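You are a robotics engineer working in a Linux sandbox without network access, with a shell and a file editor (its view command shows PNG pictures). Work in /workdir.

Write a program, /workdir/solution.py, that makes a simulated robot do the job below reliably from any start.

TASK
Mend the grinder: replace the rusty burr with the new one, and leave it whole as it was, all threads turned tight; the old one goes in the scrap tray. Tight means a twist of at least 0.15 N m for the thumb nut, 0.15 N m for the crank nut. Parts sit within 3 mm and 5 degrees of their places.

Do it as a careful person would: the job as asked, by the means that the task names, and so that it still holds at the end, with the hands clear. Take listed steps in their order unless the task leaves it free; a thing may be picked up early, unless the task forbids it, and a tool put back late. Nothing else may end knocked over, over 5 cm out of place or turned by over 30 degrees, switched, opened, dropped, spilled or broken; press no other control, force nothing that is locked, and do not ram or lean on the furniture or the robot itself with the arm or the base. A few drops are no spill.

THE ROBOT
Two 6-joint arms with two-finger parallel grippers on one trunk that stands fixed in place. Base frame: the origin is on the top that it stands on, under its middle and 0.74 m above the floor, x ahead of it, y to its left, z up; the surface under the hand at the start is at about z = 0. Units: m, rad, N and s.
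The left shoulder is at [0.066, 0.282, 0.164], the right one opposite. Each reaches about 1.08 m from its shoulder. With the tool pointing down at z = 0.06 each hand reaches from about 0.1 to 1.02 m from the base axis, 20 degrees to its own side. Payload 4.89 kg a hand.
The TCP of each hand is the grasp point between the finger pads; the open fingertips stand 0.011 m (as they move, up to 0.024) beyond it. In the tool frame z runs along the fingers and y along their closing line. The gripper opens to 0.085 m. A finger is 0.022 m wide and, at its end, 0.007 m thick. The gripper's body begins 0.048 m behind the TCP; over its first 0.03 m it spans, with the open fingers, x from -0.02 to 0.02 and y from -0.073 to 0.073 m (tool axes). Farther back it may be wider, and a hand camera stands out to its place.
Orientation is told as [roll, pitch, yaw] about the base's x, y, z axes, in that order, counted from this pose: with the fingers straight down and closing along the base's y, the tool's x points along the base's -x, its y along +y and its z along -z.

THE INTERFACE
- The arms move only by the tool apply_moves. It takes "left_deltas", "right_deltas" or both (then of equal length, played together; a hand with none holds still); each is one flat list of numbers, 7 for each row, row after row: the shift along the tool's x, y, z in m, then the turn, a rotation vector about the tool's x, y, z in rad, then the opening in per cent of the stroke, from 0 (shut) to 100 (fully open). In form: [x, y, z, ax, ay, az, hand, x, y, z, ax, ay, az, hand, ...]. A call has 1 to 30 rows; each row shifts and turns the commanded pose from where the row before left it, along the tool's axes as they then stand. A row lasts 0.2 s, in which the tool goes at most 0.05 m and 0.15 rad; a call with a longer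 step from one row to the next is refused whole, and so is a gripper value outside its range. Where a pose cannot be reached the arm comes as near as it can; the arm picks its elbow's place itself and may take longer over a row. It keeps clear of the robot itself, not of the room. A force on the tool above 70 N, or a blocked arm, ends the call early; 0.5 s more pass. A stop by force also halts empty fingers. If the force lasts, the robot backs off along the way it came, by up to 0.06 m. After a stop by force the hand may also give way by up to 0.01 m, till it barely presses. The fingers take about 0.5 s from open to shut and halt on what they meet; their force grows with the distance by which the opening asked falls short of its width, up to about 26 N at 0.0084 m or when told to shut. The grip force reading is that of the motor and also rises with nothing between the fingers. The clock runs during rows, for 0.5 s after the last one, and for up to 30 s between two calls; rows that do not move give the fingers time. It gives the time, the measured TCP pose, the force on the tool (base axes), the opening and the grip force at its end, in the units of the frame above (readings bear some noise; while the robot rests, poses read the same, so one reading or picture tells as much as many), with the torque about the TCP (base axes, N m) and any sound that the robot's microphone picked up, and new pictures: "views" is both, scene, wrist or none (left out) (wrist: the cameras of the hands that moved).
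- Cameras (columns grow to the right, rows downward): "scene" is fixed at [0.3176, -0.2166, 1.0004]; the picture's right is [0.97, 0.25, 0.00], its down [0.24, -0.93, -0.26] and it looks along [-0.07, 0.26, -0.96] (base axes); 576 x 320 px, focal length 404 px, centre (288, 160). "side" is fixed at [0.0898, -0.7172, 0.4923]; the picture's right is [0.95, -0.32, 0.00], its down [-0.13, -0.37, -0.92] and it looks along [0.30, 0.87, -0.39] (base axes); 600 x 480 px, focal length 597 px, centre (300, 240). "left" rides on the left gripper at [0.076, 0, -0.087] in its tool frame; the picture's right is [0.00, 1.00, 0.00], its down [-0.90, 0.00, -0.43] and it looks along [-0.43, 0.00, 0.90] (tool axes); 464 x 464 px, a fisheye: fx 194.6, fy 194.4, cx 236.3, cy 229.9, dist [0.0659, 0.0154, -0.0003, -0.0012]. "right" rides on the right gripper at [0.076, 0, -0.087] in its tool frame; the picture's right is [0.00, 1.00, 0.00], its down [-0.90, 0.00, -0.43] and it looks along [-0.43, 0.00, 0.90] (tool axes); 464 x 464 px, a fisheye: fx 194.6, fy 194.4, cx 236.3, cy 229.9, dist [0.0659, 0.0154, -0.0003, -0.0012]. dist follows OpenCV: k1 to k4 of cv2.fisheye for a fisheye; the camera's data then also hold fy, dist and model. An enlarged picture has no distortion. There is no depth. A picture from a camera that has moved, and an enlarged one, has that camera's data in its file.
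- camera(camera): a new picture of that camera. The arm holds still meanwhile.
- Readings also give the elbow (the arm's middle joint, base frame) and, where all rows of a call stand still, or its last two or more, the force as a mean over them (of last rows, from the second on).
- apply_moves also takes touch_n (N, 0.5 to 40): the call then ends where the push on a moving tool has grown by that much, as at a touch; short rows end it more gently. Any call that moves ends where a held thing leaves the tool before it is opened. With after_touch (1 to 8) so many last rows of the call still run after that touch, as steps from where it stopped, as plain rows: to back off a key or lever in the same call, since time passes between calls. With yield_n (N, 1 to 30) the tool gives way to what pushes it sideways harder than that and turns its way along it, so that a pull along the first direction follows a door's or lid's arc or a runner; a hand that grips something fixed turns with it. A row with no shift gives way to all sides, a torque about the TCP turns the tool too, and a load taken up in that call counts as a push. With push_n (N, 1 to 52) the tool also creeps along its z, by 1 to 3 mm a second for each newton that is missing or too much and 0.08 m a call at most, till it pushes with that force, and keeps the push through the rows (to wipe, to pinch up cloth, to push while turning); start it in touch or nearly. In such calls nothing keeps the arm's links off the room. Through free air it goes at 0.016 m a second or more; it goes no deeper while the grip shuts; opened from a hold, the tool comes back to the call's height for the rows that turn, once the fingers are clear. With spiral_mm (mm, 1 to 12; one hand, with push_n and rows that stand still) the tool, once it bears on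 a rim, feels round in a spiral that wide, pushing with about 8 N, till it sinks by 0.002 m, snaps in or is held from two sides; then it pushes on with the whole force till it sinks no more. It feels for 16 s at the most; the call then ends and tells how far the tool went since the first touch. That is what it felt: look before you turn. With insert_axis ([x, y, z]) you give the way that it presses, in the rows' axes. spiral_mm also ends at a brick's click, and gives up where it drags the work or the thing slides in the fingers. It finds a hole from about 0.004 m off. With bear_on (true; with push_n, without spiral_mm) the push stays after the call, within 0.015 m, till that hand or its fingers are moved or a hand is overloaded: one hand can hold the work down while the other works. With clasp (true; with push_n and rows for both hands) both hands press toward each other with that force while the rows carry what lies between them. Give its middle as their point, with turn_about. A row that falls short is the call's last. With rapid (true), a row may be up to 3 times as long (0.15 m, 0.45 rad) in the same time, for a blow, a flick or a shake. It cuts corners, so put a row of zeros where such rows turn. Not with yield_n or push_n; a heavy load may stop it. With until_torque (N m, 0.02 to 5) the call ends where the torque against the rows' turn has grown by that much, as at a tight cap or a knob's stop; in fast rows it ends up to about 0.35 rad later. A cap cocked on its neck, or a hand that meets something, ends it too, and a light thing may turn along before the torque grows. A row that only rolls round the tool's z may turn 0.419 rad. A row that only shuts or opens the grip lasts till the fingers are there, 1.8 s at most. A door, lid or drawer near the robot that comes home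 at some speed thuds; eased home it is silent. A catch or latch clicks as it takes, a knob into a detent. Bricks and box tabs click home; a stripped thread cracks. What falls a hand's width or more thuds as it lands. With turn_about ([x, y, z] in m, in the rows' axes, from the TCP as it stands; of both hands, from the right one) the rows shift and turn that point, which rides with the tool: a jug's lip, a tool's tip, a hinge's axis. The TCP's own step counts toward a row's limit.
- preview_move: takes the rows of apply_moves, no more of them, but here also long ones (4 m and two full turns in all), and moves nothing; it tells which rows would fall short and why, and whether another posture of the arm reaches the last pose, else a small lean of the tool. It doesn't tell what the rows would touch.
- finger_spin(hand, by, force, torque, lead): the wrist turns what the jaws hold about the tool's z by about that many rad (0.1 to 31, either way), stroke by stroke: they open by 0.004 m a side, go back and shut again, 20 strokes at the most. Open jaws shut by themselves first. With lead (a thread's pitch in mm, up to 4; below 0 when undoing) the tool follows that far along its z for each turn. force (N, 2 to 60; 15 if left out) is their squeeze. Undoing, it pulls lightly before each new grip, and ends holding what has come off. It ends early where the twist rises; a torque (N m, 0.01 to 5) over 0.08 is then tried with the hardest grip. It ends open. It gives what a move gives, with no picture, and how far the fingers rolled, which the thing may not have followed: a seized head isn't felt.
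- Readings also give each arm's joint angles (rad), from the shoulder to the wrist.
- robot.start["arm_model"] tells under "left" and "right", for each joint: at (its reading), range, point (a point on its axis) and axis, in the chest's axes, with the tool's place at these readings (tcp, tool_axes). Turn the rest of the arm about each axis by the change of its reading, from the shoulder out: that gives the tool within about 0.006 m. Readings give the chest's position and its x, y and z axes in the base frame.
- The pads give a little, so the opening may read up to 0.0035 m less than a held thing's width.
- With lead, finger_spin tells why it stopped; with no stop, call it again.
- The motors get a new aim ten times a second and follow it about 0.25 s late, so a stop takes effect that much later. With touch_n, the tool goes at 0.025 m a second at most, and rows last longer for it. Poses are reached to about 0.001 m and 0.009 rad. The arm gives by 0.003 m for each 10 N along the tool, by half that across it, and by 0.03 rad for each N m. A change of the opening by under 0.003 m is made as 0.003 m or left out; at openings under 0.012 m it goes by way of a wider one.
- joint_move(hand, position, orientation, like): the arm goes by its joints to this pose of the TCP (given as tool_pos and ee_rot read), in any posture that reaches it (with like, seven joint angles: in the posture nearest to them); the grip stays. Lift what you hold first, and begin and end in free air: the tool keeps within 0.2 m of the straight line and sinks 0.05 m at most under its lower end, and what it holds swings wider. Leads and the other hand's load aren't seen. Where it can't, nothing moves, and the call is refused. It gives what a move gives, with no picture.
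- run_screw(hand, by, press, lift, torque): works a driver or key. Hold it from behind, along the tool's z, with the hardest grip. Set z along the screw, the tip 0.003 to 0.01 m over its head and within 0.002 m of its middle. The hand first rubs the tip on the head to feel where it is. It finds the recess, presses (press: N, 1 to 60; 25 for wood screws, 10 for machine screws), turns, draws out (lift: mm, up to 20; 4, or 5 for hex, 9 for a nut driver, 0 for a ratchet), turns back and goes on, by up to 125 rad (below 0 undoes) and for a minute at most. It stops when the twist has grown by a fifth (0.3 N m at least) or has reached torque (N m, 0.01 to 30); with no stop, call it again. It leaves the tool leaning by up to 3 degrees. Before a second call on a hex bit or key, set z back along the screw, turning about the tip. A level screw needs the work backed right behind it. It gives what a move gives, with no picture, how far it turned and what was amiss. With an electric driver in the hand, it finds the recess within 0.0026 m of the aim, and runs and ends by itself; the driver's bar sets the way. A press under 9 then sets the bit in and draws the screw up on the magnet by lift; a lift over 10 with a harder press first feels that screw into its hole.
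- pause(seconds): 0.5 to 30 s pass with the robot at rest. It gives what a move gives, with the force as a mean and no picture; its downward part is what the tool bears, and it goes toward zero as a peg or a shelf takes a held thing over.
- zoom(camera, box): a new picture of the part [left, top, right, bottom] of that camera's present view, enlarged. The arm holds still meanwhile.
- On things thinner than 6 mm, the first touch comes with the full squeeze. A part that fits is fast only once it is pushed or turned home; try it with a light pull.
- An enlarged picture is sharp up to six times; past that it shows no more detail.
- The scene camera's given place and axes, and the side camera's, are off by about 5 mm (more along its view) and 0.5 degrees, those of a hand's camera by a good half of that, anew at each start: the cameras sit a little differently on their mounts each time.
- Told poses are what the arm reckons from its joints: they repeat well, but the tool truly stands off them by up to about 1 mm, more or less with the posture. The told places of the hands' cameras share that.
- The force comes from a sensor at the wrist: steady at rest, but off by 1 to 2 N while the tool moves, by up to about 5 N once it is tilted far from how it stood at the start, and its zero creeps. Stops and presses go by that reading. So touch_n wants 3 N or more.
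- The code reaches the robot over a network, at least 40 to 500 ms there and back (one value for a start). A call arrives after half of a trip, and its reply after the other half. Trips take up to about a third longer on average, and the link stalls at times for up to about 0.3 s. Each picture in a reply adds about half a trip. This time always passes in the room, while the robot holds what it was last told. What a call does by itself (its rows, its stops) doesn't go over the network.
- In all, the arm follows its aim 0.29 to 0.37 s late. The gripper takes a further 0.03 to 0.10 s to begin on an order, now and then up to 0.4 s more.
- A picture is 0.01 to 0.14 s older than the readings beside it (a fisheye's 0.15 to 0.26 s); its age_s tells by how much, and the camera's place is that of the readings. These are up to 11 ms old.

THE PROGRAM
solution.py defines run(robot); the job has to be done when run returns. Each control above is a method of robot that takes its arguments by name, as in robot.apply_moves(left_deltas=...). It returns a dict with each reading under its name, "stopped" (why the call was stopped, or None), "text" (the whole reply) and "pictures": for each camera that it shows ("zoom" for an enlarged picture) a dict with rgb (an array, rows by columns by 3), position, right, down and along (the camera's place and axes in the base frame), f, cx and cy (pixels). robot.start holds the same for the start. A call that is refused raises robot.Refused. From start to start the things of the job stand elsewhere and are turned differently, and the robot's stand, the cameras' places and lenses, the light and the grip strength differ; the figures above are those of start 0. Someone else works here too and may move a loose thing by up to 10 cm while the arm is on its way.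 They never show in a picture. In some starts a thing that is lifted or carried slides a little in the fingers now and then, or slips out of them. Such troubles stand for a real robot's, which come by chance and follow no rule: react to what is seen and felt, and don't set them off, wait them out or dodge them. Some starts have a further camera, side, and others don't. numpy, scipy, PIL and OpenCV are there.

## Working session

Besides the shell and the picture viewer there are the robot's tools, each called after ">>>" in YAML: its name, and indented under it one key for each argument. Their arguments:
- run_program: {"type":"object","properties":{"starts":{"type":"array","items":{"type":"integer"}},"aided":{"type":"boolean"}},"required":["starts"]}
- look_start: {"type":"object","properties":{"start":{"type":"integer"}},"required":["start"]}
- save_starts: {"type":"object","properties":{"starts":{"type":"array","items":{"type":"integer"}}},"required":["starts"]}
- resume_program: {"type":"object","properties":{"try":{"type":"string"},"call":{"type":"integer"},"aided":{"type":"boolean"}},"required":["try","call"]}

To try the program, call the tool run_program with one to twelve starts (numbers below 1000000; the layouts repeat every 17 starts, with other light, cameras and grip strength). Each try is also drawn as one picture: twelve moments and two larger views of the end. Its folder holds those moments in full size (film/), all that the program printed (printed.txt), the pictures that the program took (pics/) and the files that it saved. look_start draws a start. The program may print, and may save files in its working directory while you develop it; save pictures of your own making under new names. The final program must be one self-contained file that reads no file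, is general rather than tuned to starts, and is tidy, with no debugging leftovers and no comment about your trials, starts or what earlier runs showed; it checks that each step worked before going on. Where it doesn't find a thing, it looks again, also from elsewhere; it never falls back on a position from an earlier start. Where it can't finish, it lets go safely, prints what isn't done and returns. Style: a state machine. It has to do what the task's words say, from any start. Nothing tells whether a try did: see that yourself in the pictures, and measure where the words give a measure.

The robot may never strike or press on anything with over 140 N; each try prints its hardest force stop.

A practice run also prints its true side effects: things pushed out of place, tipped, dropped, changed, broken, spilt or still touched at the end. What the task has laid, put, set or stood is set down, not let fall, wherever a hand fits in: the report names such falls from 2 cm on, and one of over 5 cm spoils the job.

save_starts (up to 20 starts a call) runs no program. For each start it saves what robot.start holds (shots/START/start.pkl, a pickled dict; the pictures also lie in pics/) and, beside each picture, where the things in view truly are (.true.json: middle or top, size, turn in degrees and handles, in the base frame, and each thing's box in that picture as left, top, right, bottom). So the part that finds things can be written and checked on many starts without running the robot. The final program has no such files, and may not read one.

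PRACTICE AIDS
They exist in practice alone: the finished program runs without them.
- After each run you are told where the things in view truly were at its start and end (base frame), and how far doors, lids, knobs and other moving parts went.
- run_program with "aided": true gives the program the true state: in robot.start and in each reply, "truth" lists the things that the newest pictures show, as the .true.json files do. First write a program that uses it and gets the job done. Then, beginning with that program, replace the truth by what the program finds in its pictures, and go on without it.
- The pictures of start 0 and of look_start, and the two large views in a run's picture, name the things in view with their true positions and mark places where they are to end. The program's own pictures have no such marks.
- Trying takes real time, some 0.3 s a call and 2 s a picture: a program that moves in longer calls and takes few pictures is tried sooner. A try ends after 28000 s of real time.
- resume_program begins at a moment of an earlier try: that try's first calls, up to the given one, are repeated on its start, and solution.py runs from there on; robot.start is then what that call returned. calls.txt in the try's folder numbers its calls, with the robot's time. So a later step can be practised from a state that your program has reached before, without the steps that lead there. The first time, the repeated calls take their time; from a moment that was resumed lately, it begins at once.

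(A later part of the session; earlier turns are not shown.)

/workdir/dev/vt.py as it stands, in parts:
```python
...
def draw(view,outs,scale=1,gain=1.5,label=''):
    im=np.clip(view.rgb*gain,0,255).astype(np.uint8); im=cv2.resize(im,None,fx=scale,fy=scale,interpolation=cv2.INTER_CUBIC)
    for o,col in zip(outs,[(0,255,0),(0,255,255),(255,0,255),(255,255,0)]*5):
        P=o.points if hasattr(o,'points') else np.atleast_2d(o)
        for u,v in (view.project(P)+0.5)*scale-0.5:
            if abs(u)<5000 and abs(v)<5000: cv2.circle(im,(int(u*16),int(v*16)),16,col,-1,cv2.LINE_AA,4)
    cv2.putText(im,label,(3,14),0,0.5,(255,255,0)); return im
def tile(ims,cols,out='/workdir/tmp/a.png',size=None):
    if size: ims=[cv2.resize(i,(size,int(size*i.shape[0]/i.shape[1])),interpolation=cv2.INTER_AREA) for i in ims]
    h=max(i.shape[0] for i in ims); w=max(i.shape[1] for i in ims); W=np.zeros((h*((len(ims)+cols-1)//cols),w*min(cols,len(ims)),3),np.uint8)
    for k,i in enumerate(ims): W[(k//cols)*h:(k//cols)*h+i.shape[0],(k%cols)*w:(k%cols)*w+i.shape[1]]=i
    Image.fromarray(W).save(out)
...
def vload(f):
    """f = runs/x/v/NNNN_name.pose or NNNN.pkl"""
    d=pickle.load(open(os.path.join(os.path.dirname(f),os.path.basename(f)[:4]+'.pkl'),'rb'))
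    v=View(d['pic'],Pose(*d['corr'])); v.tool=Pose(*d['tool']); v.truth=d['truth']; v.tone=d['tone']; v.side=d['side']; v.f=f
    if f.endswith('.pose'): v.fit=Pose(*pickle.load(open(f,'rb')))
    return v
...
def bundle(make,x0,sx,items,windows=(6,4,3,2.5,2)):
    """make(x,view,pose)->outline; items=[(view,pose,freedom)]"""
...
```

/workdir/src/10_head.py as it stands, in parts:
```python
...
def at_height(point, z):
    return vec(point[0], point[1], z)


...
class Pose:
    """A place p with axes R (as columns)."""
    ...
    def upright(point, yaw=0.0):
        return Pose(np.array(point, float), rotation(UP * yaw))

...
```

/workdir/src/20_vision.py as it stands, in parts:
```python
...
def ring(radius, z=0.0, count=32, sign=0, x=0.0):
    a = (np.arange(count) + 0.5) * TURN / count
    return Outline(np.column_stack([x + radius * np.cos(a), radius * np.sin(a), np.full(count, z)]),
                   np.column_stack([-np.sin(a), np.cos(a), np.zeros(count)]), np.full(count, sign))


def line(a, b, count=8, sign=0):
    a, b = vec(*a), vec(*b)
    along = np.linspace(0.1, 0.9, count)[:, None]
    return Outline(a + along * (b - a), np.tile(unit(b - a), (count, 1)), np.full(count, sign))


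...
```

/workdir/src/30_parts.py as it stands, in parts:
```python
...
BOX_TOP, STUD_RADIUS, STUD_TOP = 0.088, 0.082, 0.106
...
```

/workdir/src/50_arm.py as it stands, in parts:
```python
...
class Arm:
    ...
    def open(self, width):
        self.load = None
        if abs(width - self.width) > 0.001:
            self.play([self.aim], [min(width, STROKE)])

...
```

```bash
cd /workdir && cat dev/debug.py dev/vt.py dev/t8.py dev/build.sh dev/t.sh dev/mont.py
```

```text
# ================================================================ development wrapper (not in the final file)
import pickle, os, traceback, time, io, glob, json
np.set_printoptions(precision=4, suppress=True, linewidth=170)
_LOG = []
_S = dict(calls=0, pics=0, truth={}, job=None)
def log(*a):
    s = ' '.join(str(np.round(x, 4)) if isinstance(x, (float, np.floating, np.ndarray)) else str(x) for x in a)
    with open('log.txt', 'a') as f: f.write('[%d %.0fs] %s\n' % (_S['calls'], _S['job'].link.readings['clock'] if _S['job'] else 0, s))
_call = Link.call
def _logged_call(self, control, **kw):
    t = time.process_time()
    r = _call(self, control, **kw); _S['calls'] += 1
    skip = ('clock', 'left_', 'right_', 'chest', 'left joints', 'right joints')
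    extra = [l for l in r['text'].split('\n') if l and not l.startswith(skip)]
    if control in ('apply_moves', 'pause', 'joint_move') and (r['stopped'] or any('sound' in l or 'heard' in l or 'short' in l for l in extra)): log('   STOP/SOUND', (r['stopped'] or '')[:70], [l[:150] for l in extra if not l.startswith('stopped')])
    with open('trace.txt', 'a') as f:
        f.write('%d %s %s t=%.1f ' % (_S['calls'], control, {k: (len(v)//7 if k.endswith('deltas') else v) for k, v in kw.items()}, r.get('clock', 0)) + ' | '.join('%s %s %s F%s T%s w%s q%s' % (h[0], r[h+'_tool_pos'], r[h+'_ee_rot'], r[h+'_wrist_force'], r[h+'_torque'], r[h+'_opening'], r[h+'_joint angles'][-1]) for h in ('left', 'right') if h+'_tool_pos' in r) + ' ' + str(extra)[:200] + '\n')
    for t in r.get('truth') or []:
        n = t['name']
        if n == 'thumb nut': _S['truth'].setdefault('tn', []).append(t); _S['truth']['tn'] = _S['truth']['tn'][-2:]
        _S['truth'][n] = t
    if r.get('pictures'):
        _S['lastpic'] = list(r['pictures'].values())[0]; _S['lasttruth'] = r.get('truth')
    return r
Link.call = _logged_call
_picture = Arm.picture
def _saved_picture(self, point=None, size=0.0):
    v = _picture(self, point, size); _S['pics'] += 1; v.number = _S['calls']; v.truth = _S['lasttruth']
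    os.makedirs('v', exist_ok=True)
    pickle.dump(dict(pic=_S['lastpic'], corr=(self.correction.p, self.correction.R), tool=(self.pose.p, self.pose.R), side=self.side, truth=v.truth, tone=self.table_tone), open('v/%04d.pkl' % v.number, 'wb'))
    return v
Arm.picture = _saved_picture
_NAMES = {'box': 'grinder box', 'crank': 'grinder crank', 'hopper': 'grinder hopper', 'spindle': 'grinder spindle', 'new burr': 'burr', 'leaflet': 'grinder leaflet', 'board': 'spares board', 'first thumb nut': 'thumb nut', 'second thumb nut': 'thumb nut', 'tip': 'grinder spindle'}
def _note(self, name, *a):
    if a and isinstance(a[0], View):
        v, o, p, m = a[:4]
        im = np.clip(v.rgb * 1.4, 0, 255).astype(np.uint8).copy()
        for u, w in v.project(o.placed(p).points):
            if abs(u) < 3000 and abs(w) < 3000: cv2.circle(im, (int(u * 16), int(w * 16)), 16, (0, 255, 0), -1, cv2.LINE_AA, 4)
        cv2.imwrite('v/%04d_%s.jpg' % (v.number, name.replace(' ', '_')), im[..., ::-1])
        pickle.dump((p.p, p.R), open('v/%04d_%s.pose' % (v.number, name.replace(' ', '_')), 'wb'))
        n = name.replace('held ', ''); n = _NAMES.get(n, n)
        T = sorted([t for t in (v.truth or []) if t['name'] == n and 'centre' in t], key=lambda t: flat_distance(t['centre'], p.p))
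        log(name, 'm=%.2f' % m, np.round(p.p * 1000, 1), 'yaw %.1f tilt %.1f' % (math.degrees(p.yaw), math.degrees(p.tilt)),
            ('d=%s' % np.round((p.p - a[4].p) * 1000, 1)) if len(a) > 4 else '', ('| T %s %s %s' % (T[0]['centre'], T[0]['yaw'], T[0]['tilt'])) if T else '')
    else: log(name, *a)
Job.note = _note
_THINGS = {t.name: t for t in list(globals().values()) + list(THUMB_NUTS) if isinstance(t, Thing)}
class _P(pickle.Pickler):
    def persistent_id(self, o):
        if isinstance(o, Thing): return ('thing', o.name)
        if o is _S['robot']: return ('robot',)
        if isinstance(o, type) and o.__name__ in ('Job', 'Arm', 'Link', 'Scene', 'Pose', 'View', 'State') and o is globals().get(o.__name__): return ('class', o.__name__)
class _U(pickle.Unpickler):
    def persistent_load(self, k): return _THINGS[k[1]] if k[0] == 'thing' else _S['robot'] if k[0] == 'robot' else globals()[k[1]]
def checkpoint(job, i):
    os.makedirs('ck', exist_ok=True)
    job.link.readings['pictures'] = {}
    with open('ck/%.2f_%.4f.ck' % (job.link.readings['clock'], job.link.readings['left_tool_pos'][0]), 'wb') as f: _P(f).dump((job, i, _S['calls']))
def restore(robot):
    s = robot.start
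    if s['clock'] < 0.01: return Job(robot), 0
    best = None
    for f in glob.glob('/workdir/runs/*/ck/*.ck'):
        c, x = map(float, os.path.basename(f)[:-3].split('_'))
        d = abs(c - s['clock']) + 100 * abs(x - s['left_tool_pos'][0])
        if best is None or d < best[0]: best = (d, f)
    job, i, _S['calls'] = _U(open(best[1], 'rb')).load()
    job.link.readings.update(s); print('restored', best)
    return job, i
def run(robot):
    _S['robot'] = robot
    job, first = restore(robot); _S['job'] = job
    try:
        for i in range(first, len(STEPS)):
            if i >= STOP_AT: break
            name, *args = STEPS[i]
            checkpoint(job, i); log('=====', i, name, *[a.name for a in args])
            getattr(job, name)(*args)
        checkpoint(job, i); print('END', i, 'calls', _S['calls'])
    except Exception as e:
        log(traceback.format_exc()); print('FAIL', name, repr(e)[:200], 'calls', _S['calls'])
import pickle,glob,sys,json,os
for f in sorted(glob.glob('/workdir/src/*.py')): exec(compile(open(f).read(),f,'exec'))
from PIL import Image, ImageDraw
np.set_printoptions(precision=4,suppress=True,linewidth=160)
def load(f,corr=ORIGIN):
    pic,L=pickle.load(open(f,'rb')); v=View(pic,corr); v.L=L; v.pic=pic; return v
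def draw(view,outs,scale=1,gain=1.5,label=''):
    im=np.clip(view.rgb*gain,0,255).astype(np.uint8); im=cv2.resize(im,None,fx=scale,fy=scale,interpolation=cv2.INTER_CUBIC)
    for o,col in zip(outs,[(0,255,0),(0,255,255),(255,0,255),(255,255,0)]*5):
        P=o.points if hasattr(o,'points') else np.atleast_2d(o)
        for u,v in (view.project(P)+0.5)*scale-0.5:
            if abs(u)<5000 and abs(v)<5000: cv2.circle(im,(int(u*16),int(v*16)),16,col,-1,cv2.LINE_AA,4)
    cv2.putText(im,label,(3,14),0,0.5,(255,255,0)); return im
def tile(ims,cols,out='/workdir/tmp/a.png',size=None):
    if size: ims=[cv2.resize(i,(size,int(size*i.shape[0]/i.shape[1])),interpolation=cv2.INTER_AREA) for i in ims]
    h=max(i.shape[0] for i in ims); w=max(i.shape[1] for i in ims); W=np.zeros((h*((len(ims)+cols-1)//cols),w*min(cols,len(ims)),3),np.uint8)
    for k,i in enumerate(ims): W[(k//cols)*h:(k//cols)*h+i.shape[0],(k%cols)*w:(k%cols)*w+i.shape[1]]=i
    Image.fromarray(W).save(out)
def truth0(s):
    T={}
    for f in glob.glob(f'/workdir/shots/{s%17}/pics/*.true.json'):
        for t in json.load(open(f))['things']: T.setdefault(t['name'],t)
    return T
def plan(v,pose,z,x0,x1,y0,y1,ppm=4,gain=1.6,tick=5):
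    """plan view in pose's frame (mm), x to the right, y up, with tick grid"""
    xs=np.arange(x0*ppm,x1*ppm)/ppm/1000; ys=np.arange(y1*ppm,y0*ppm,-1)/ppm/1000
    P=np.stack(np.broadcast_arrays(xs[None],ys[:,None],z),-1)
    im=np.clip(sample(v.rgb,v.project(pose.apply(P)))*gain,0,255).astype(np.uint8).copy()
    for x in range(-1000,1000,tick):
        for y in range(-1000,1000,tick):
            if x0<x<x1 and y0<y<y1: cv2.circle(im,((x-x0)*ppm,(y1-y)*ppm),1 if x and y else 2,(0,255,0) if x%(2*tick)==0 and y%(2*tick)==0 else (0,120,255),-1)
    return im
def vload(f):
    """f = runs/x/v/NNNN_name.pose or NNNN.pkl"""
    d=pickle.load(open(os.path.join(os.path.dirname(f),os.path.basename(f)[:4]+'.pkl'),'rb'))
    v=View(d['pic'],Pose(*d['corr'])); v.tool=Pose(*d['tool']); v.truth=d['truth']; v.tone=d['tone']; v.side=d['side']; v.f=f
    if f.endswith('.pose'): v.fit=Pose(*pickle.load(open(f,'rb')))
    return v
def T_of(v,name,near=None):
    T=[t for t in v.truth if t['name']==name and 'centre' in t]
    if near is not None: T.sort(key=lambda t: flat_distance(t['centre'],near))
    return T[0] if T else None
def bundle(make,x0,sx,items,windows=(6,4,3,2.5,2)):
    """make(x,view,pose)->outline; items=[(view,pose,freedom)]"""
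    x0=np.array(x0,float); sx=np.array(sx,float); n=len(x0); u=np.zeros(n+6*len(items))
    def pl(u,k):
        v,p,fr=items[k]; s=u[n+6*k:n+6*k+6]*fr; q=p@Pose(s[:3],rotation(s[3:])); return make(x0+u[:n]*sx,v,p).placed(q),q
    for w in windows:
        E=[nearest_edges(pl(u,k)[0],items[k][0],w) for k in range(len(items))]
        def res(u):
            r=np.concatenate([((items[k][0].project(pl(u,k)[0].points)-E[k][1])*E[k][0]).sum(1) for k in range(len(items))]); return r
        W=np.concatenate([e[2] for e in E]); r=res(u); J=np.column_stack([(res(u+.01*d)-r)/.01 for d in np.eye(len(u))]); s=np.zeros(len(u))
        for _ in range(5):
            t=.25*W/(1+((r+J@s)/(.3*w))**2); H=J.T@(t[:,None]*J)+np.eye(len(u)); s=-np.linalg.solve(H,J.T@(t*r)+u)
        u=u+s
    print('x mm',((x0+u[:n]*sx)*1000).round(2),'\nsd  ',(np.sqrt(np.diag(np.linalg.inv(H)))[:n]*sx*1000).round(2),'match %.2f'%np.mean(W*(abs(res(u))<1.2)))
    return x0+u[:n]*sx,[pl(u,k) for k in range(len(items))]
exec(open('/workdir/dev/vt.py').read())
for name,z,r0 in (('crank_nut',.2115,.0124),('thumb_nut',.108,.0114)):
    I=[]
    for f in sorted(glob.glob(f'runs/014*/v/*{name}.pose')):
        v=vload(f)
        if 'held' in f or int(os.path.basename(f)[:4])<58: continue
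        I.append((v,Pose.upright(at_height(v.fit.p,z)),[.001,.001,.00005,0,0,0]))
    print(name,len(I)); x,o=bundle(lambda x,v,p: ring(x[0],0,48)+ring(x[1],0,24),[r0,.0033],[.001,.001],I)
ims=[]; I=[]
for f in sorted(glob.glob('runs/014*/v/*_box.pose')):
    v=vload(f); k=int(os.path.basename(f)[:4])
    if 50<k<430: I.append((v,Pose.upright(at_height(v.fit.p,0),v.fit.yaw),[.001,.001,.0001,0,0,.02]))
print(len(I))
def mk(x,v,p):
    o=rectangle(x[0],x[0],BOX_TOP,count=14).placed(DIAGONAL)+ring(x[1],.157,40)+ring(x[2],.157,40)
    for s in (1,-1):
        o+=line((s*.025,x[3],.16),(s*.046,x[3],.16),5)+line((s*.025,-x[3],.16),(s*.046,-x[3],.16),5)+line((s*x[4],-.004,.16),(s*x[4],.004,.16),3)
        o+=line((s*.062,x[5],.094),(s*.07,x[5],.094),3)+line((s*.062,-x[5],.094),(s*.07,-x[5],.094),3)
    return o
x,o=bundle(mk,[.146,.0425,.046,.0047,.047,.011],[.002]*6,I[:12],(4,3,2.5,2,2))
ims+=[draw(I[0][0],[o[0][0]],gain=1.3)]
for f in ('runs/014_start7/v/0430_hopper.pose','runs/014_start13/v/0401_hopper.pose'):
    v=vload(f); b=vload(sorted(g for g in glob.glob(os.path.dirname(f)+'/*_box.pose') if g<f)[-1]).fit
    b=Pose.upright(at_height(b.p,0),b.yaw)
    ims.append(draw(v,[mk(x,v,b).placed(b),ring(.0116,.178).placed(b)],gain=1.3))
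tile(ims,3)
#!/bin/bash
# usage: build.sh [stop_at] [extra file]
cd /workdir; cat src/*.py dev/debug.py > solution.py; echo "STOP_AT = ${1:-99}" >> solution.py; [ -n "$2" ] && cat $2 >> solution.py; python3 -c "import solution" && wc -l solution.py
t () 
{ 
    awk -v a=$2 -v b=$3 -v m=${5:-1} '$1>=a && $1<=b && ($1%m<2 || m==1)' $1/trace.txt | python3 -c "
import sys,re
for l in sys.stdin:
    h,r=l.split(' l [',1); L,R=('['+r).split(' | r '); x=L if '$4'=='l' else R
    print(re.sub(r'apply_moves|_deltas|[{}\x27]','',h),x.split(' [\x27')[0].replace(', ',' '))
"
}
import sys
from PIL import Image, ImageDraw
def mont(files, out, cols=3, size=None):
    ims=[Image.open(f).convert('RGB') for f in files]
    if size: ims=[i.resize((size,int(size*i.size[1]/i.size[0])),Image.BICUBIC) for i in ims]
    w=max(i.size[0] for i in ims); h=max(i.size[1] for i in ims)
    W=Image.new('RGB',(w*min(cols,len(ims)),h*((len(ims)+cols-1)//cols)))
    for k,(f,i) in enumerate(zip(files,ims)):
        ImageDraw.Draw(i).text((3,3),'/'.join(f.split('/')[-2:]),fill='yellow'); W.paste(i,((k%cols)*w,(k//cols)*h))
    W.save(out)
if __name__=='__main__':
    mont(sys.argv[4:], sys.argv[1], int(sys.argv[2]), int(sys.argv[3]))
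```

View /workdir/start0/pics/000_side.png

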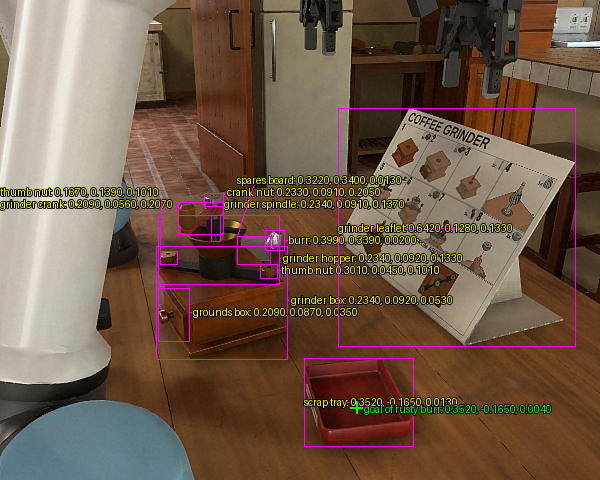

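```bash
cd /workdir && cat runs/014_start7/log.txt | cut -c1-190; ls runs/014_start7/v | tr '\n' ' '
```

```text
[0 0s] ===== 0 survey
[8 14s] box m=0.58 [302.  60.   0.] yaw 155.0 tilt 0.0  | T [0.302, 0.062, 0.053] -73.0 0
[8 14s] scrap tray m=0.85 [ 392. -224.    0.] yaw 110.0 tilt 0.0  | T [0.394, -0.224, 0.013] -70.0 0
[8 14s] spares board m=0.89 [324. 280.   0.] yaw 155.0 tilt 0.0  | T [0.324, 0.284, 0.013] -116.0 0
[8 14s] leaflet m=0.79 [566. -42.   0.] yaw 15.0 tilt 0.0  
[11 22s] box m=0.50 [301.9  60.   -0.1] yaw 152.8 tilt 0.0  | T [0.302, 0.062, 0.053] -73.0 0
[11 22s] crank m=0.79 [301.9  60.  197.2] yaw -117.8 tilt 0.0  | T [0.282, 0.024, 0.207] -118.0 0
[11 22s] ===== 1 calibrate
[15 35s] crank nut m=0.96 [302.9  60.9 208.3] yaw 152.8 tilt 0.0  | T [0.302, 0.062, 0.205] -118.0 0
[18 38s] crank nut m=0.84 [302.9  60.5 208.8] yaw 0.0 tilt 0.0  | T [0.302, 0.062, 0.205] -118.0 0
[21 45s] crank nut m=0.95 [302.1  60.2 208.3] yaw 0.0 tilt 0.0  | T [0.302, 0.062, 0.205] -118.0 0
[24 49s] crank nut m=0.92 [302.   60.1 208.4] yaw 0.0 tilt 0.0  | T [0.302, 0.062, 0.205] -118.0 0
[27 52s] crank nut m=0.52 [302.3  60.8 213.7] yaw 0.0 tilt 0.0  | T [0.302, 0.062, 0.205] -118.0 0
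[30 59s] crank nut m=0.91 [301.9  60.9 208.3] yaw 0.0 tilt 0.0  | T [0.302, 0.062, 0.205] -118.0 0
[33 63s] crank nut m=0.99 [301.7  60.9 208.4] yaw 0.0 tilt 0.0  | T [0.302, 0.062, 0.205] -118.0 0
[33 63s] calibration [ 0.0002  0.0017 -0.0034] [-0.0001 -0.     -0.0012] [0.3023 0.0608 0.2114] 0.0022
[37 73s] crank nut m=0.96 [304.6  60.1 215.3] yaw 0.0 tilt 0.0  | T [0.302, 0.062, 0.205] -118.0 0
[40 77s] crank nut m=0.79 [304.3  59.7 215.5] yaw 0.0 tilt 0.0  | T [0.302, 0.062, 0.205] -118.0 0
[43 84s] crank nut m=0.94 [299.3  60.2 215.3] yaw 0.0 tilt 0.0  | T [0.302, 0.062, 0.205] -118.0 0
[46 88s] crank nut m=0.98 [299.5  60.1 214.8] yaw 0.0 tilt 0.0  | T [0.302, 0.062, 0.205] -118.0 0
[49 91s] crank nut m=0.96 [299.1  60.1 215.2] yaw 0.0 tilt 0.0  | T [0.302, 0.062, 0.205] -118.0 0
[52 98s] crank nut m=0.94 [302.   64.8 216. ] yaw 0.0 tilt 0.0  | T [0.302, 0.062, 0.205] -118.0 0
[55 102s] crank nut m=0.98 [301.8  64.9 215.6] yaw 0.0 tilt 0.0  | T [0.302, 0.062, 0.205] -118.0 0
[55 102s] calibration [ 0.0032 -0.0005  0.004 ] [ 0.0007 -0.0025  0.0009] [0.3018 0.0616 0.2114] 0.0015
[58 105s] box m=0.48 [300.4  62.3   0.1] yaw 152.7 tilt 0.0  | T [0.302, 0.062, 0.053] -73.0 0
[58 105s] crank m=0.53 [300.4  62.2 197. ] yaw -117.4 tilt 0.0  | T [0.282, 0.024, 0.207] -118.0 0
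[61 111s] board m=1.00 [323.9 283.   -0.2] yaw 154.2 tilt 0.0  | T [0.324, 0.284, 0.013] -116.0 0
[61 111s] new burr m=0.74 [359.9 275.   37. ] yaw 45.0 tilt 0.0  | T [0.36, 0.276, 0.025] -43.0 0
[61 111s] ===== 2 take_off_crank_nut
[66 122s] crank nut m=0.78 [301.9  61.5 211.7] yaw -0.1 tilt 0.0  | T [0.302, 0.062, 0.205] -118.0 0
[88 153s] box m=0.54 [300.4  63.2   0.3] yaw 152.5 tilt 0.0  | T [0.302, 0.062, 0.053] -73.0 0
[88 153s] crank m=0.63 [300.3  63.3 197.2] yaw -53.5 tilt 0.0  | T [0.328, 0.027, 0.207] -54.0 0
[97 170s] crank nut m=0.72 [303.   61.6 212.1] yaw -0.3 tilt 0.0  | T [0.303, 0.062, 0.205] -54.0 0
[130 256s] pull crank nut 7.1301 0.8
[138 275s] held crank nut m=0.95 [223.5 201.2  48.4] yaw -154.9 tilt 0.4 d=[-0.8  0.2  0.3] | T [0.224, 0.201, 0.041] -165.0 1
[146 286s]    STOP/SOUND stopped in row 8 (left hand): the force on the tool changed by as much []
[147 287s] set down crank nut [-0.0001  0.0004  0.0009] [-0.1 -0.9  0. ]
[149 290s] ===== 3 take_off_crank
[153 296s] crank m=0.85 [302.9  60.4 197.2] yaw -51.4 tilt 7.1  | T [0.329, 0.027, 0.204] -51.0 8
[174 324s] held crank m=0.78 [449.5  75.4  42. ] yaw -50.7 tilt 0.4 d=[-0.3  0.2 -0.9] | T [0.476, 0.042, 0.053] -52.0 0
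[182 335s]    STOP/SOUND stopped in row 7 (left hand): the force on the tool changed by as much []
[183 336s] set down crank [-0.0009  0.0008  0.0017] [ 0.8 -1.1  0. ]
[185 339s] ===== 4 take_off_thumb_nut first thumb nut
[188 344s] box m=0.52 [302.   62.8   0.2] yaw 152.5 tilt 0.0  | T [0.302, 0.062, 0.053] -73.0 0
[192 349s] first thumb nut m=0.81 [229.6 100.5 108.4] yaw 152.5 tilt 0.0  | T [0.23, 0.1, 0.101] -73.0 0
[270 509s] pull first thumb nut 6.3153 1.7
[277 517s] held first thumb nut m=0.93 [147.2 177.3  39.6] yaw 116.6 tilt 0.6 d=[-3.1  1.4  1.5] | T [0.149, 0.177, 0.031] 18.0 1
[285 528s]    STOP/SOUND stopped in row 8 (left hand): the force on the tool changed by as much []
[286 529s] set down first thumb nut [-0.0008  0.0002  0.0015] [ 0.  -0.8  0.6]
[288 532s] ===== 5 take_off_thumb_nut second thumb nut
[292 543s] box m=0.54 [301.9  62.7   0.1] yaw 152.6 tilt 0.0  | T [0.301, 0.063, 0.053] -73.0 0
[296 552s] second thumb nut m=0.76 [374.4  23.5 108.4] yaw -27.4 tilt 0.0  | T [0.374, 0.025, 0.101] -73.0 0
[379 716s] pull second thumb nut 6.3153 2.0
[391 739s] pull second thumb nut 7.1047 2.2
[403 761s] pull second thumb nut 7.8941 1.7
[410 770s] held second thumb nut m=0.96 [451.9 -51.4  39.8] yaw -62.9 tilt 0.2 d=[ 2.4 -1.4  1.8] | T [0.45, -0.05, 0.031] -130.0 0
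[418 780s]    STOP/SOUND stopped in row 6 (right hand): the force on the tool changed by as muc []
[419 781s] set down second thumb nut [0.0005 0.0002 0.0037] [-0.9  0.7  0.3]
[421 784s] ===== 6 take_off_hopper
[426 797s] box m=0.49 [303.1  62.4   0. ] yaw 152.1 tilt 0.0  | T [0.302, 0.062, 0.053] -73.0 0
[430 803s] hopper m=0.40 [306.6  60.1  88.1] yaw 151.8 tilt 0.0  | T [0.302, 0.062, 0.133] -28.0 0
[451 834s] held hopper m=0.39 [ 244.6 -123.7   28.9] yaw 179.2 tilt 0.5 d=[-5.1 -0.  -1.5] | T [0.245, -0.123, 0.076] 0.0 0
[456 841s]    STOP/SOUND stopped in row 6 (left hand): the force on the tool changed by as much []
[457 843s] set down hopper [ 0.0001 -0.0002  0.0035] [ 0.2  0.2 -2.5]
[459 845s] ===== 7 scrap_old_burr
[463 857s] box m=0.58 [301.7  60.8   0.2] yaw 152.0 tilt 0.0  | T [0.302, 0.062, 0.053] -73.0 0
[466 860s] spindle m=0.88 [301.7  60.9 209.2] yaw -51.3 tilt 0.0  | T [0.302, 0.062, 0.137] -53.0 0
[489 899s] held rusty burr m=0.61 [ 391.2 -223.3   66.2] yaw -1.3 tilt 4.2 d=[-0.9  0.2 -0.5] | T [0.392, -0.223, 0.051] -1.0 1
[497 910s]    STOP/SOUND stopped in row 8 (right hand): the force on the tool changed by as muc []
[498 912s] set down rusty burr [0.0006 0.0007 0.0011] [ 0.7 -0.2 -2.6]
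[500 914s] ===== 8 fit_new_burr
[504 924s] box m=0.67 [302.1  62.2   0.3] yaw 151.8 tilt 0.0  | T [0.302, 0.062, 0.053] -73.0 0
[507 928s] spindle m=0.81 [301.5  61.8 209.1] yaw -52.2 tilt 0.0  | T [0.301, 0.062, 0.137] -53.0 0
[510 933s] board m=1.00 [324.7 284.6  -0.3] yaw 154.2 tilt 0.0  | T [0.324, 0.284, 0.013] -116.0 0
[510 933s] new burr m=0.72 [360.7 275.6  37. ] yaw 45.0 tilt 0.0  | T [0.36, 0.276, 0.025] -43.0 0
[513 937s] new burr m=0.70 [359.9 275.6  34.4] yaw 47.2 tilt 6.6  | T [0.36, 0.276, 0.025] -43.0 0
[516 940s] new burr m=0.72 [360.2 275.7  38.9] yaw 47.3 tilt 5.3  | T [0.36, 0.276, 0.025] -43.0 0
[538 973s] held new burr m=0.72 [296.7  62.1 260.3] yaw 37.5 tilt 5.2 d=[-2.9 -0.1 -2. ] | T [0.299, 0.062, 0.248] -53.0 6
[549 997s] insert new burr [0. 0. 0.] -0.0025 [ 1.6  1.7 -2.6] [0.03, 0.16, 0.1]
[551 1000s] ===== 9 fit_hopper
[554 1005s] box m=0.65 [302.   62.5   0.4] yaw 151.8 tilt 0.0  | T [0.302, 0.062, 0.053] -73.0 0
[557 1009s] spindle m=0.87 [301.3  61.7 209.1] yaw -52.1 tilt 0.0  | T [0.301, 0.062, 0.137] -52.0 0
[561 1016s] hopper m=0.39 [ 255.4 -124.3    0. ] yaw -179.3 tilt 0.0  | T [0.25, -0.125, 0.045] 1.0 0
[581 1041s] held hopper m=0.34 [293.9  64.6 233.3] yaw 151.6 tilt 1.1 d=[-7.4  2.   0.4] | T [0.297, 0.065, 0.278] -28.0 0
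[581 1041s] Traceback (most recent call last):
  File "solution.py", line 1475, in run
    getattr(job, name)(*args)
    ~~~~~~~~~~~~~~~~~~^^^^^^^
  File "solution.py", line 1328, in fit_hopper
    self.insert(arm, self.seat(HOPPER), SPINDLE_TOP - BOX_TOP + 0.004)
    ~~~~~~~~~~~^^^^^^^^^^^^^^^^^^^^^^^^^^^^^^^^^^^^^^^^^^^^^^^^^^^^^^^
  File "solution.py", line 1091, in insert
    self.measure_load(arm)
    ~~~~~~~~~~~~~~~~~^^^^^
  File "solution.py", line 927, in measure_load
    raise Trouble(f'the {thing.name} is not seen in the fingers')
<run_path>.Trouble: the hopper is not seen in the fingers

0004.pkl 0004_scrap_tray.jpg 0004_scrap_tray.pose 0008.pkl 0008_box.jpg 0008_box.pose 0008_leaflet.jpg 0008_leaflet.pose 0008_spares_board.jpg 0008_spares_board.pose 0011.pkl 0011_box.jpg 0011_box.pose 0011_crank.jpg 0011_crank.pose 0015.pkl 0015_crank_nut.jpg 0015_crank_nut.pose 0018.pkl 0018_crank_nut.jpg 0018_crank_nut.pose 0021.pkl 0021_crank_nut.jpg 0021_crank_nut.pose 0024.pkl 0024_crank_nut.jpg 0024_crank_nut.pose 0027.pkl 0027_crank_nut.jpg 0027_crank_nut.pose 0030.pkl 0030_crank_nut.jpg 0030_crank_nut.pose 0033.pkl 0033_crank_nut.jpg 0033_crank_nut.pose 0037.pkl 0037_crank_nut.jpg 0037_crank_nut.pose 0040.pkl 0040_crank_nut.jpg 0040_crank_nut.pose 0043.pkl 0043_crank_nut.jpg 0043_crank_nut.pose 0046.pkl 0046_crank_nut.jpg 0046_crank_nut.pose 0049.pkl 0049_crank_nut.jpg 0049_crank_nut.pose 0052.pkl 0052_crank_nut.jpg 0052_crank_nut.pose 0055.pkl 0055_crank_nut.jpg 0055_crank_nut.pose 0058.pkl 0058_box.jpg 0058_box.pose 0058_crank.jpg 0058_crank.pose 0061.pkl 0061_board.jpg 0061_board.pose 0061_new_burr.jpg 0061_new_burr.pose 0066.pkl 0066_crank_nut.jpg 0066_crank_nut.pose 0088.pkl 0088_box.jpg 0088_box.pose 0088_crank.jpg 0088_crank.pose 0097.pkl 0097_crank_nut.jpg 0097_crank_nut.pose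 0138.pkl 0138_held_crank_nut.jpg 0138_held_crank_nut.pose 0153.pkl 0153_crank.jpg 0153_crank.pose 0174.pkl 0174_held_crank.jpg 0174_held_crank.pose 0188.pkl 0188_box.jpg 0188_box.pose 0192.pkl 0192_first_thumb_nut.jpg 0192_first_thumb_nut.pose 0277.pkl 0277_held_first_thumb_nut.jpg 0277_held_first_thumb_nut.pose 0292.pkl 0292_box.jpg 0292_box.pose 0296.pkl 0296_second_thumb_nut.jpg 0296_second_thumb_nut.pose 0410.pkl 0410_held_second_thumb_nut.jpg 0410_held_second_thumb_nut.pose 0426.pkl 0426_box.jpg 0426_box.pose 0430.pkl 0430_hopper.jpg 0430_hopper.pose 0451.pkl 0451_held_hopper.jpg 0451_held_hopper.pose 0463.pkl 0463_box.jpg 0463_box.pose 0466.pkl 0466_spindle.jpg 0466_spindle.pose 0489.pkl 0489_held_rusty_burr.jpg 0489_held_rusty_burr.pose 0504.pkl 0504_box.jpg 0504_box.pose 0507.pkl 0507_spindle.jpg 0507_spindle.pose 0510.pkl 0510_board.jpg 0510_board.pose 0510_new_burr.jpg 0510_new_burr.pose 0513.pkl 0513_new_burr.jpg 0513_new_burr.pose 0516.pkl 0516_new_burr.jpg 0516_new_burr.pose 0538.pkl 0538_held_new_burr.jpg 0538_held_new_burr.pose 0554.pkl 0554_box.jpg 0554_box.pose 0557.pkl 0557_spindle.jpg 0557_spindle.pose 0561.pkl 0561_hopper.jpg 0561_hopper.pose 0581.pkl 0581_held_hopper.jpg 0581_held_hopper.pose 
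```

```bash
cd /workdir && cat > dev/t9.py <<'EOF'
exec(open('/workdir/dev/vt.py').read())
ims=[]
for f in ('runs/014_start7/v/0430.pkl','runs/014_start7/v/0451.pkl','runs/014_start7/v/0561.pkl','runs/014_start7/v/0581.pkl','runs/014_start13/v/0401.pkl','runs/014_start7/v/0426.pkl'):
    v=vload(f); print(v.rgb.shape, v.focal, [ (t['name'],t.get('centre'),t.get('size')) for t in v.truth if 'hopper' in t['name']])
    ims.append(draw(v,[],gain=1.5,label=f))
tile(ims,3,size=520)
EOF
python3 dev/t9.py
```

```text
(464, 464, 3) [986.5 986.5] [('grinder hopper', [0.302, 0.062, 0.133], [0.188, 0.092, 0.09])]
(464, 464, 3) [705.2 705.2] [('grinder hopper', [0.245, -0.123, 0.076], [0.188, 0.092, 0.09])]
(464, 464, 3) [874.4 874.4] [('grinder hopper', [0.25, -0.125, 0.045], [0.188, 0.092, 0.09])]
(464, 464, 3) [696.8 696.8] [('grinder hopper', [0.297, 0.065, 0.278], [0.188, 0.092, 0.09])]
(464, 464, 3) [1032. 1032.] [('grinder hopper', [0.372, 0.02, 0.133], [0.188, 0.092, 0.09])]
(464, 464, 3) [430.3 430.3] [('grinder hopper', [0.302, 0.062, 0.133], [0.188, 0.092, 0.09])]
```

View /workdir/tmp/a.png

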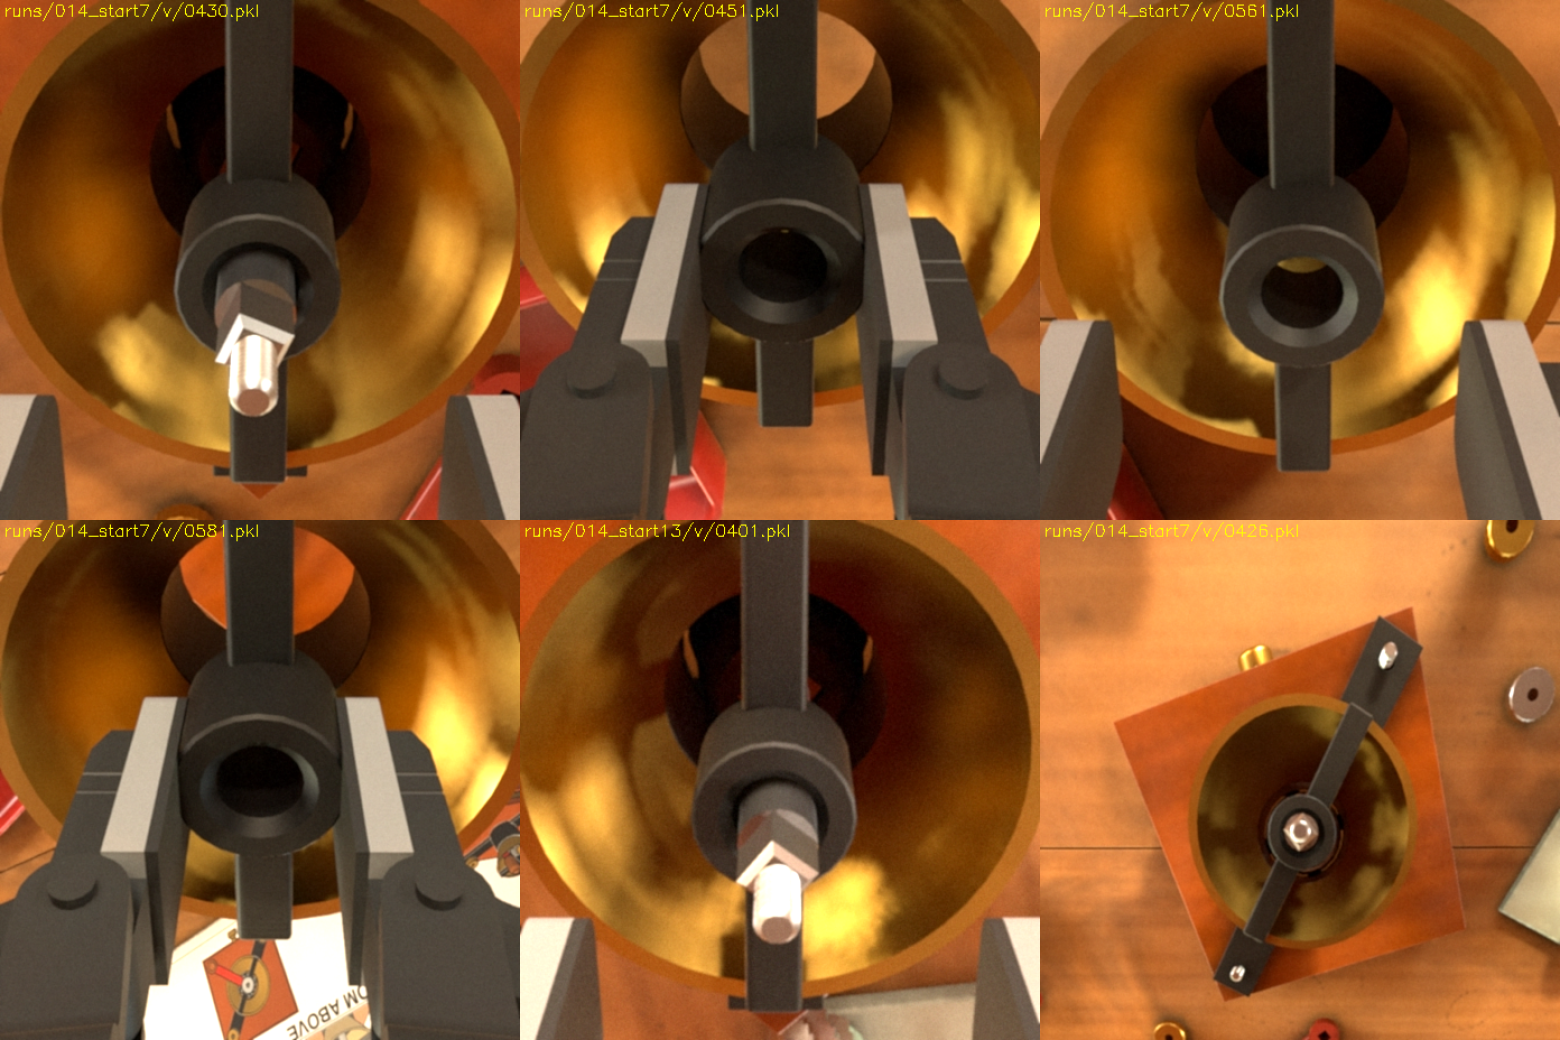

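```bash
cd /workdir && cat > dev/t9.py <<'EOF'
exec(open('/workdir/dev/vt.py').read())
def boxpose(f):
    b=vload(sorted(g for g in glob.glob(os.path.dirname(f)+'/*_box.pose') if g<f+'z')[-1]).fit
    return Pose.upright(at_height(b.p,BOX_TOP),b.yaw)
def mk(x,v,p):
    ri,ro,zr,bw,zb,be,rt,rc,rb,zc,zt=x
    o=ring(ri,zr,48)+ring(ro,zr,48)+ring(rt,zt,32)+ring(rc,zt,24)+ring(rb,zc,24)
    for s in (1,-1):
        o+=line((s*.022,bw,zb),(s*.046,bw,zb),8)+line((s*.022,-bw,zb),(s*.046,-bw,zb),8)+line((s*be,-.004,zb),(s*be,.004,zb),4)
    return o
I=[]
for f in ('runs/014_start7/v/0430.pkl','runs/014_start13/v/0401.pkl','runs/014_start7/v/0426.pkl','runs/014_start7/v/0292.pkl','runs/014_start7/v/0188.pkl'):
    v=vload(f); I.append((v,boxpose(f),[.001,.001,.0001,0,0,.02]))
v=vload('runs/014_start7/v/0561.pkl'); I.append((v,Pose.upright((.25,-.125,0),math.radians(1)),[.001,.001,.0001,0,0,.02]))
v=vload('runs/014_start7/v/0451.pkl'); I.append((v,Pose.upright((.245,-.123,.031),math.radians(-.5)),[.001,.001,.001,0.01,0.01,.02]))
v=vload('runs/014_start7/v/0581.pkl'); I.append((v,Pose.upright((.297,.065,.233),math.radians(-28)),[.001,.001,.001,0.01,0.01,.02]))
x0=[.0424,.046,.072,.005,.074,.047,.012,.008,.0062,.088,.09]
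x,o=bundle(mk,x0,[.001,.001,.004,.001,.004,.001,.001,.001,.001,.001,.0001],I,(16,14,12,10,8,6,4,3,2.5,2,2))
for k in o: print(k[1].p, math.degrees(k[1].yaw), math.degrees(k[1].tilt))
tile([draw(i[0],[k[0]],gain=1.5) for i,k in zip(I,o)],4,size=464)
EOF
python3 dev/t9.py
```

```text
x mm [42.25 45.81 70.2   5.1  73.81 46.27 11.83  6.28  6.24 87.99 89.98] 
sd   [0.06 0.07 0.18 0.04 0.36 0.24 0.04 0.06 0.04 0.15 0.1 ] match 0.66
[0.3017 0.0622 0.088 ] 151.85035258379287 0.0
[0.3711 0.0195 0.088 ] 74.27065847669526 1.2074182697257333e-06
[0.3022 0.0625 0.088 ] 152.24841857618912 8.537736462515939e-07
[0.3014 0.0623 0.088 ] 152.45890011226913 0.0
[0.3025 0.0622 0.088 ] 152.65824364133576 8.537736462515939e-07
[ 0.2495 -0.1247 -0.    ] 0.7918527168929975 0.0
[ 0.2447 -0.1233  0.0304] -0.09416447981871859 0.09219482999435182
[0.2965 0.065  0.2324] -28.148988489780468 0.20299387043124612
```

View /workdir/tmp/a.png

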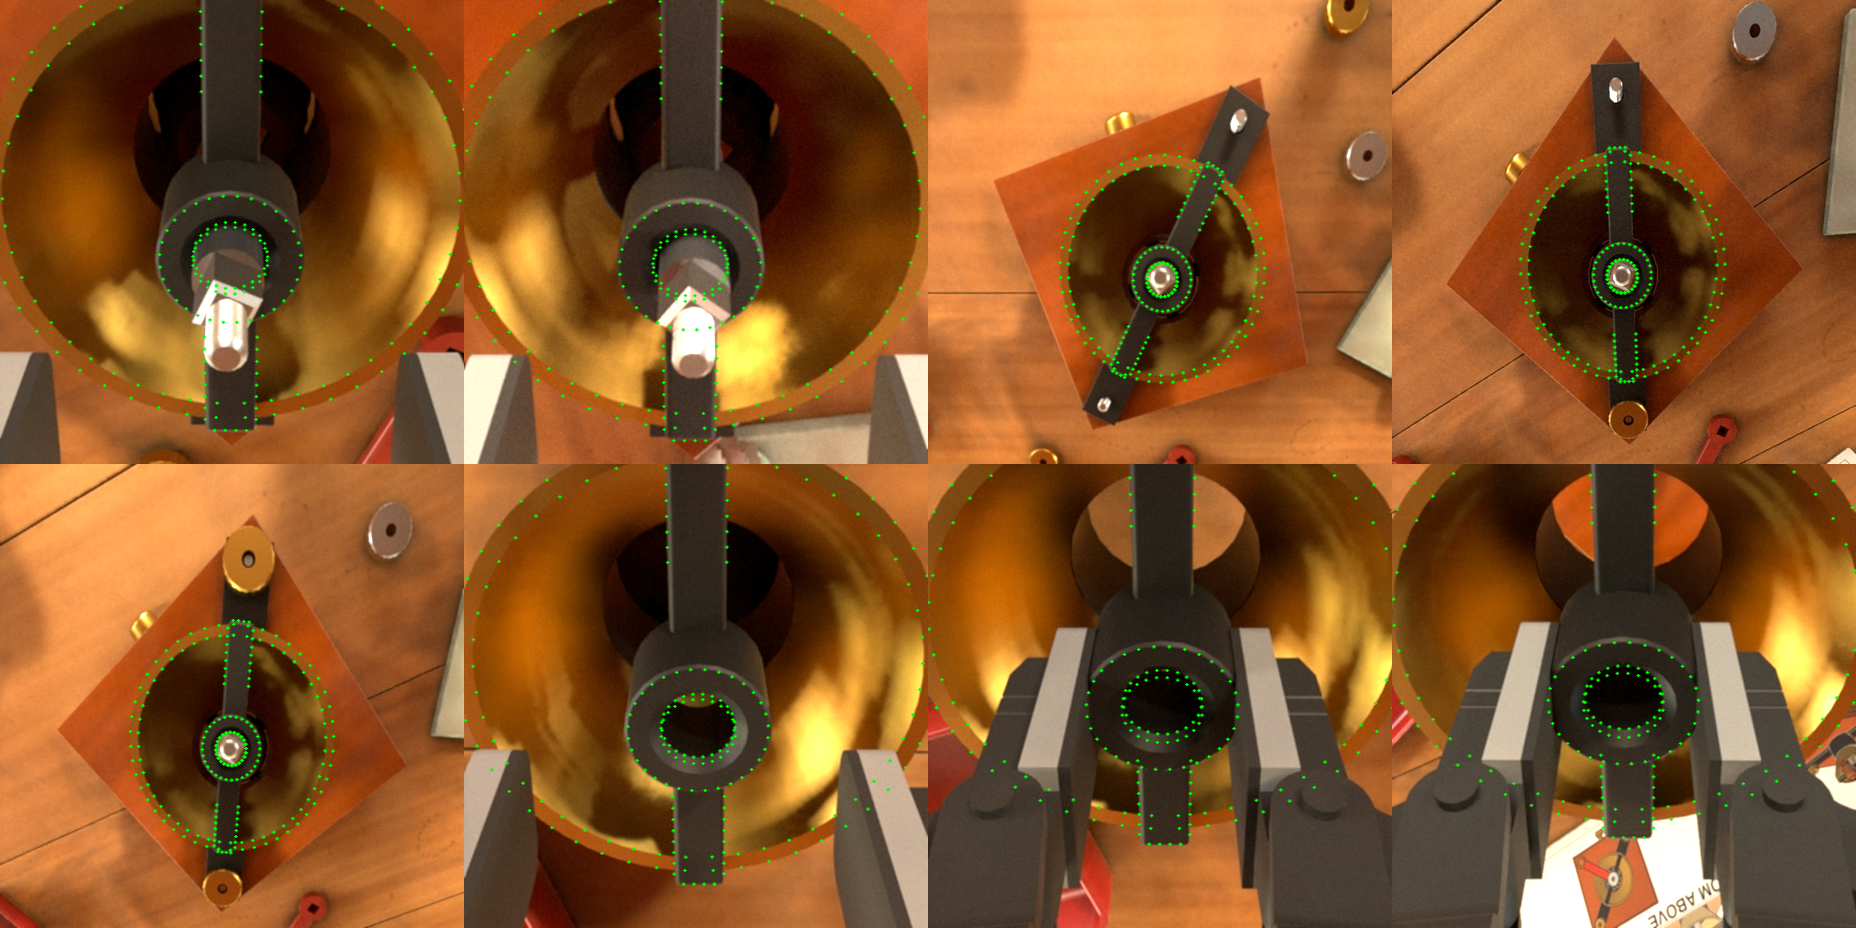

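```bash
cd /workdir
ls runs/014_start9 runs/014_start2; tail -25 runs/014_start9/log.txt | cut -c1-400; tail -22 runs/014_start2/log.txt | cut -c1-400; tail -22 runs/014_start8/log.txt | cut -c1-300
```

```text
runs/014_start2:
calls.txt
ck
film
film.png
log.txt
pics
printed.txt
solution.py
trace.txt
v

runs/014_start9:
calls.txt
ck
film
film.png
log.txt
pics
printed.txt
solution.py
trace.txt
v
[147 297s] ===== 3 take_off_crank
[151 306s] crank m=0.80 [159.1 125.3 197.4] yaw -42.5 tilt 1.9  | T [0.19, 0.096, 0.204] -43.0 8
[170 332s]    STOP/SOUND stopped in row 10 (left hand): the held thing left the tool; the comma ['head pan, tilt: [0.131, 1.215]', 'heard: thud']
[170 332s] Traceback (most recent call last):
  File "solution.py", line 1475, in run
    getattr(job, name)(*args)
    ~~~~~~~~~~~~~~~~~~^^^^^^^
  File "solution.py", line 1232, in take_off_crank
    self.park(arm)
    ~~~~~~~~~^^^^^
  File "solution.py", line 1065, in park
    self.set_down(arm, choose((Pose.upright(spot, yaw) for spot in spots for yaw in yaws), room,
    ~~~~~~~~~~~~~^^^^^^^^^^^^^^^^^^^^^^^^^^^^^^^^^^^^^^^^^^^^^^^^^^^^^^^^^^^^^^^^^^^^^^^^^^^^^^^
                              f'free place for the {thing.name}', ample=0.02))
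                              ^^^^^^^^^^^^^^^^^^^^^^^^^^^^^^^^^^^^^^^^^^^^^^^^
  File "solution.py", line 1038, in set_down
    arm.travel(arm.carrying_to(pose.shifted(UP * 0.03)))
    ~~~~~~~~~~^^^^^^^^^^^^^^^^^^^^^^^^^^^^^^^^^^^^^^^^^^
  File "solution.py", line 697, in travel
    self.follow(self.route(goal))
    ~~~~~~~~~~~^^^^^^^^^^^^^^^^^^
  File "solution.py", line 669, in follow
    raise Trouble(f'the {self.side} arm was stopped on its way: {stopped}')
<run_path>.Trouble: the left arm was stopped on its way: stopped in row 10 (left hand): the held thing left the tool; the commanded pose is now the measured one

[146 266s] set down crank nut [-0.0003  0.0005  0.0008] [ 1.1 -0.3  1.8]
[148 268s] ===== 3 take_off_crank
[152 274s] crank m=0.92 [390.3  53.3 196.9] yaw -52.3 tilt 6.8  | T [0.416, 0.019, 0.204] -52.0 8
[173 300s] held crank m=0.73 [248.7   0.2  42.4] yaw -81.6 tilt 0.9 d=[-0.   0.1  0.1] | T [0.255, -0.041, 0.053] -81.0 0
[181 310s]    STOP/SOUND stopped in row 8 (left hand): the force on the tool changed by as much []
[182 311s] set down crank [-0.0004 -0.0004  0.0023] [ 0.4 -0.9  1.2]
[184 313s] ===== 4 take_off_thumb_nut first thumb nut
[187 318s] box m=0.54 [389.2  56.    0. ] yaw 82.8 tilt 0.0  | T [0.39, 0.055, 0.053] -143.0 0
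[191 323s] first thumb nut m=0.78 [400.3 136.7 108.2] yaw 82.8 tilt 0.0  | T [0.401, 0.137, 0.101] -143.0 0
[274 477s] pull first thumb nut 6.3153 0.5
[275 479s]    STOP/SOUND stopped in row 2 (left hand): the held thing left the tool; the comman []
[275 479s] Traceback (most recent call last):
  File "solution.py", line 1475, in run
    getattr(job, name)(*args)
    ~~~~~~~~~~~~~~~~~~^^^^^^^
  File "solution.py", line 1243, in take_off_thumb_nut
    self.lift(arm, nut_, 0.008, 0.02)
    ~~~~~~~~~^^^^^^^^^^^^^^^^^^^^^^^^
  File "solution.py", line 1032, in lift
    raise Trouble(f'the {thing.name} does not come free')
<run_path>.Trouble: the first thumb nut does not come free

[136 250s] Traceback (most recent call last):
  File "solution.py", line 1475, in run
    getattr(job, name)(*args)
    ~~~~~~~~~~~~~~~~~~^^^^^^^
  File "solution.py", line 1225, in take_off_crank_nut
    self.park(self.left)
    ~~~~~~~~~^^^^^^^^^^^
  File "solution.py", line 1065, in park
    self.set_down(arm, choose((Pose.upright(spot, yaw) for spot in spots for yaw in yaws), room,
    ~~~~~~~~~~~~~^^^^^^^^^^^^^^^^^^^^^^^^^^^^^^^^^^^^^^^^^^^^^^^^^^^^^^^^^^^^^^^^^^^^^^^^^^^^^^^
                              f'free place for the {thing.name}', ample=0.02))
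                              ^^^^^^^^^^^^^^^^^^^^^^^^^^^^^^^^^^^^^^^^^^^^^^^^
  File "solution.py", line 1038, in set_down
    arm.travel(arm.carrying_to(pose.shifted(UP * 0.03)))
    ~~~~~~~~~~^^^^^^^^^^^^^^^^^^^^^^^^^^^^^^^^^^^^^^^^^^
  File "solution.py", line 696, in travel
    self.other.follow(self.other.route(self.other.station))
                      ~~~~~~~~~~~~~~~~^^^^^^^^^^^^^^^^^^^^
  File "solution.py", line 636, in route
    raise Trouble(f'the {self.side} arm finds no free way')
<run_path>.Trouble: the right arm finds no free way
```

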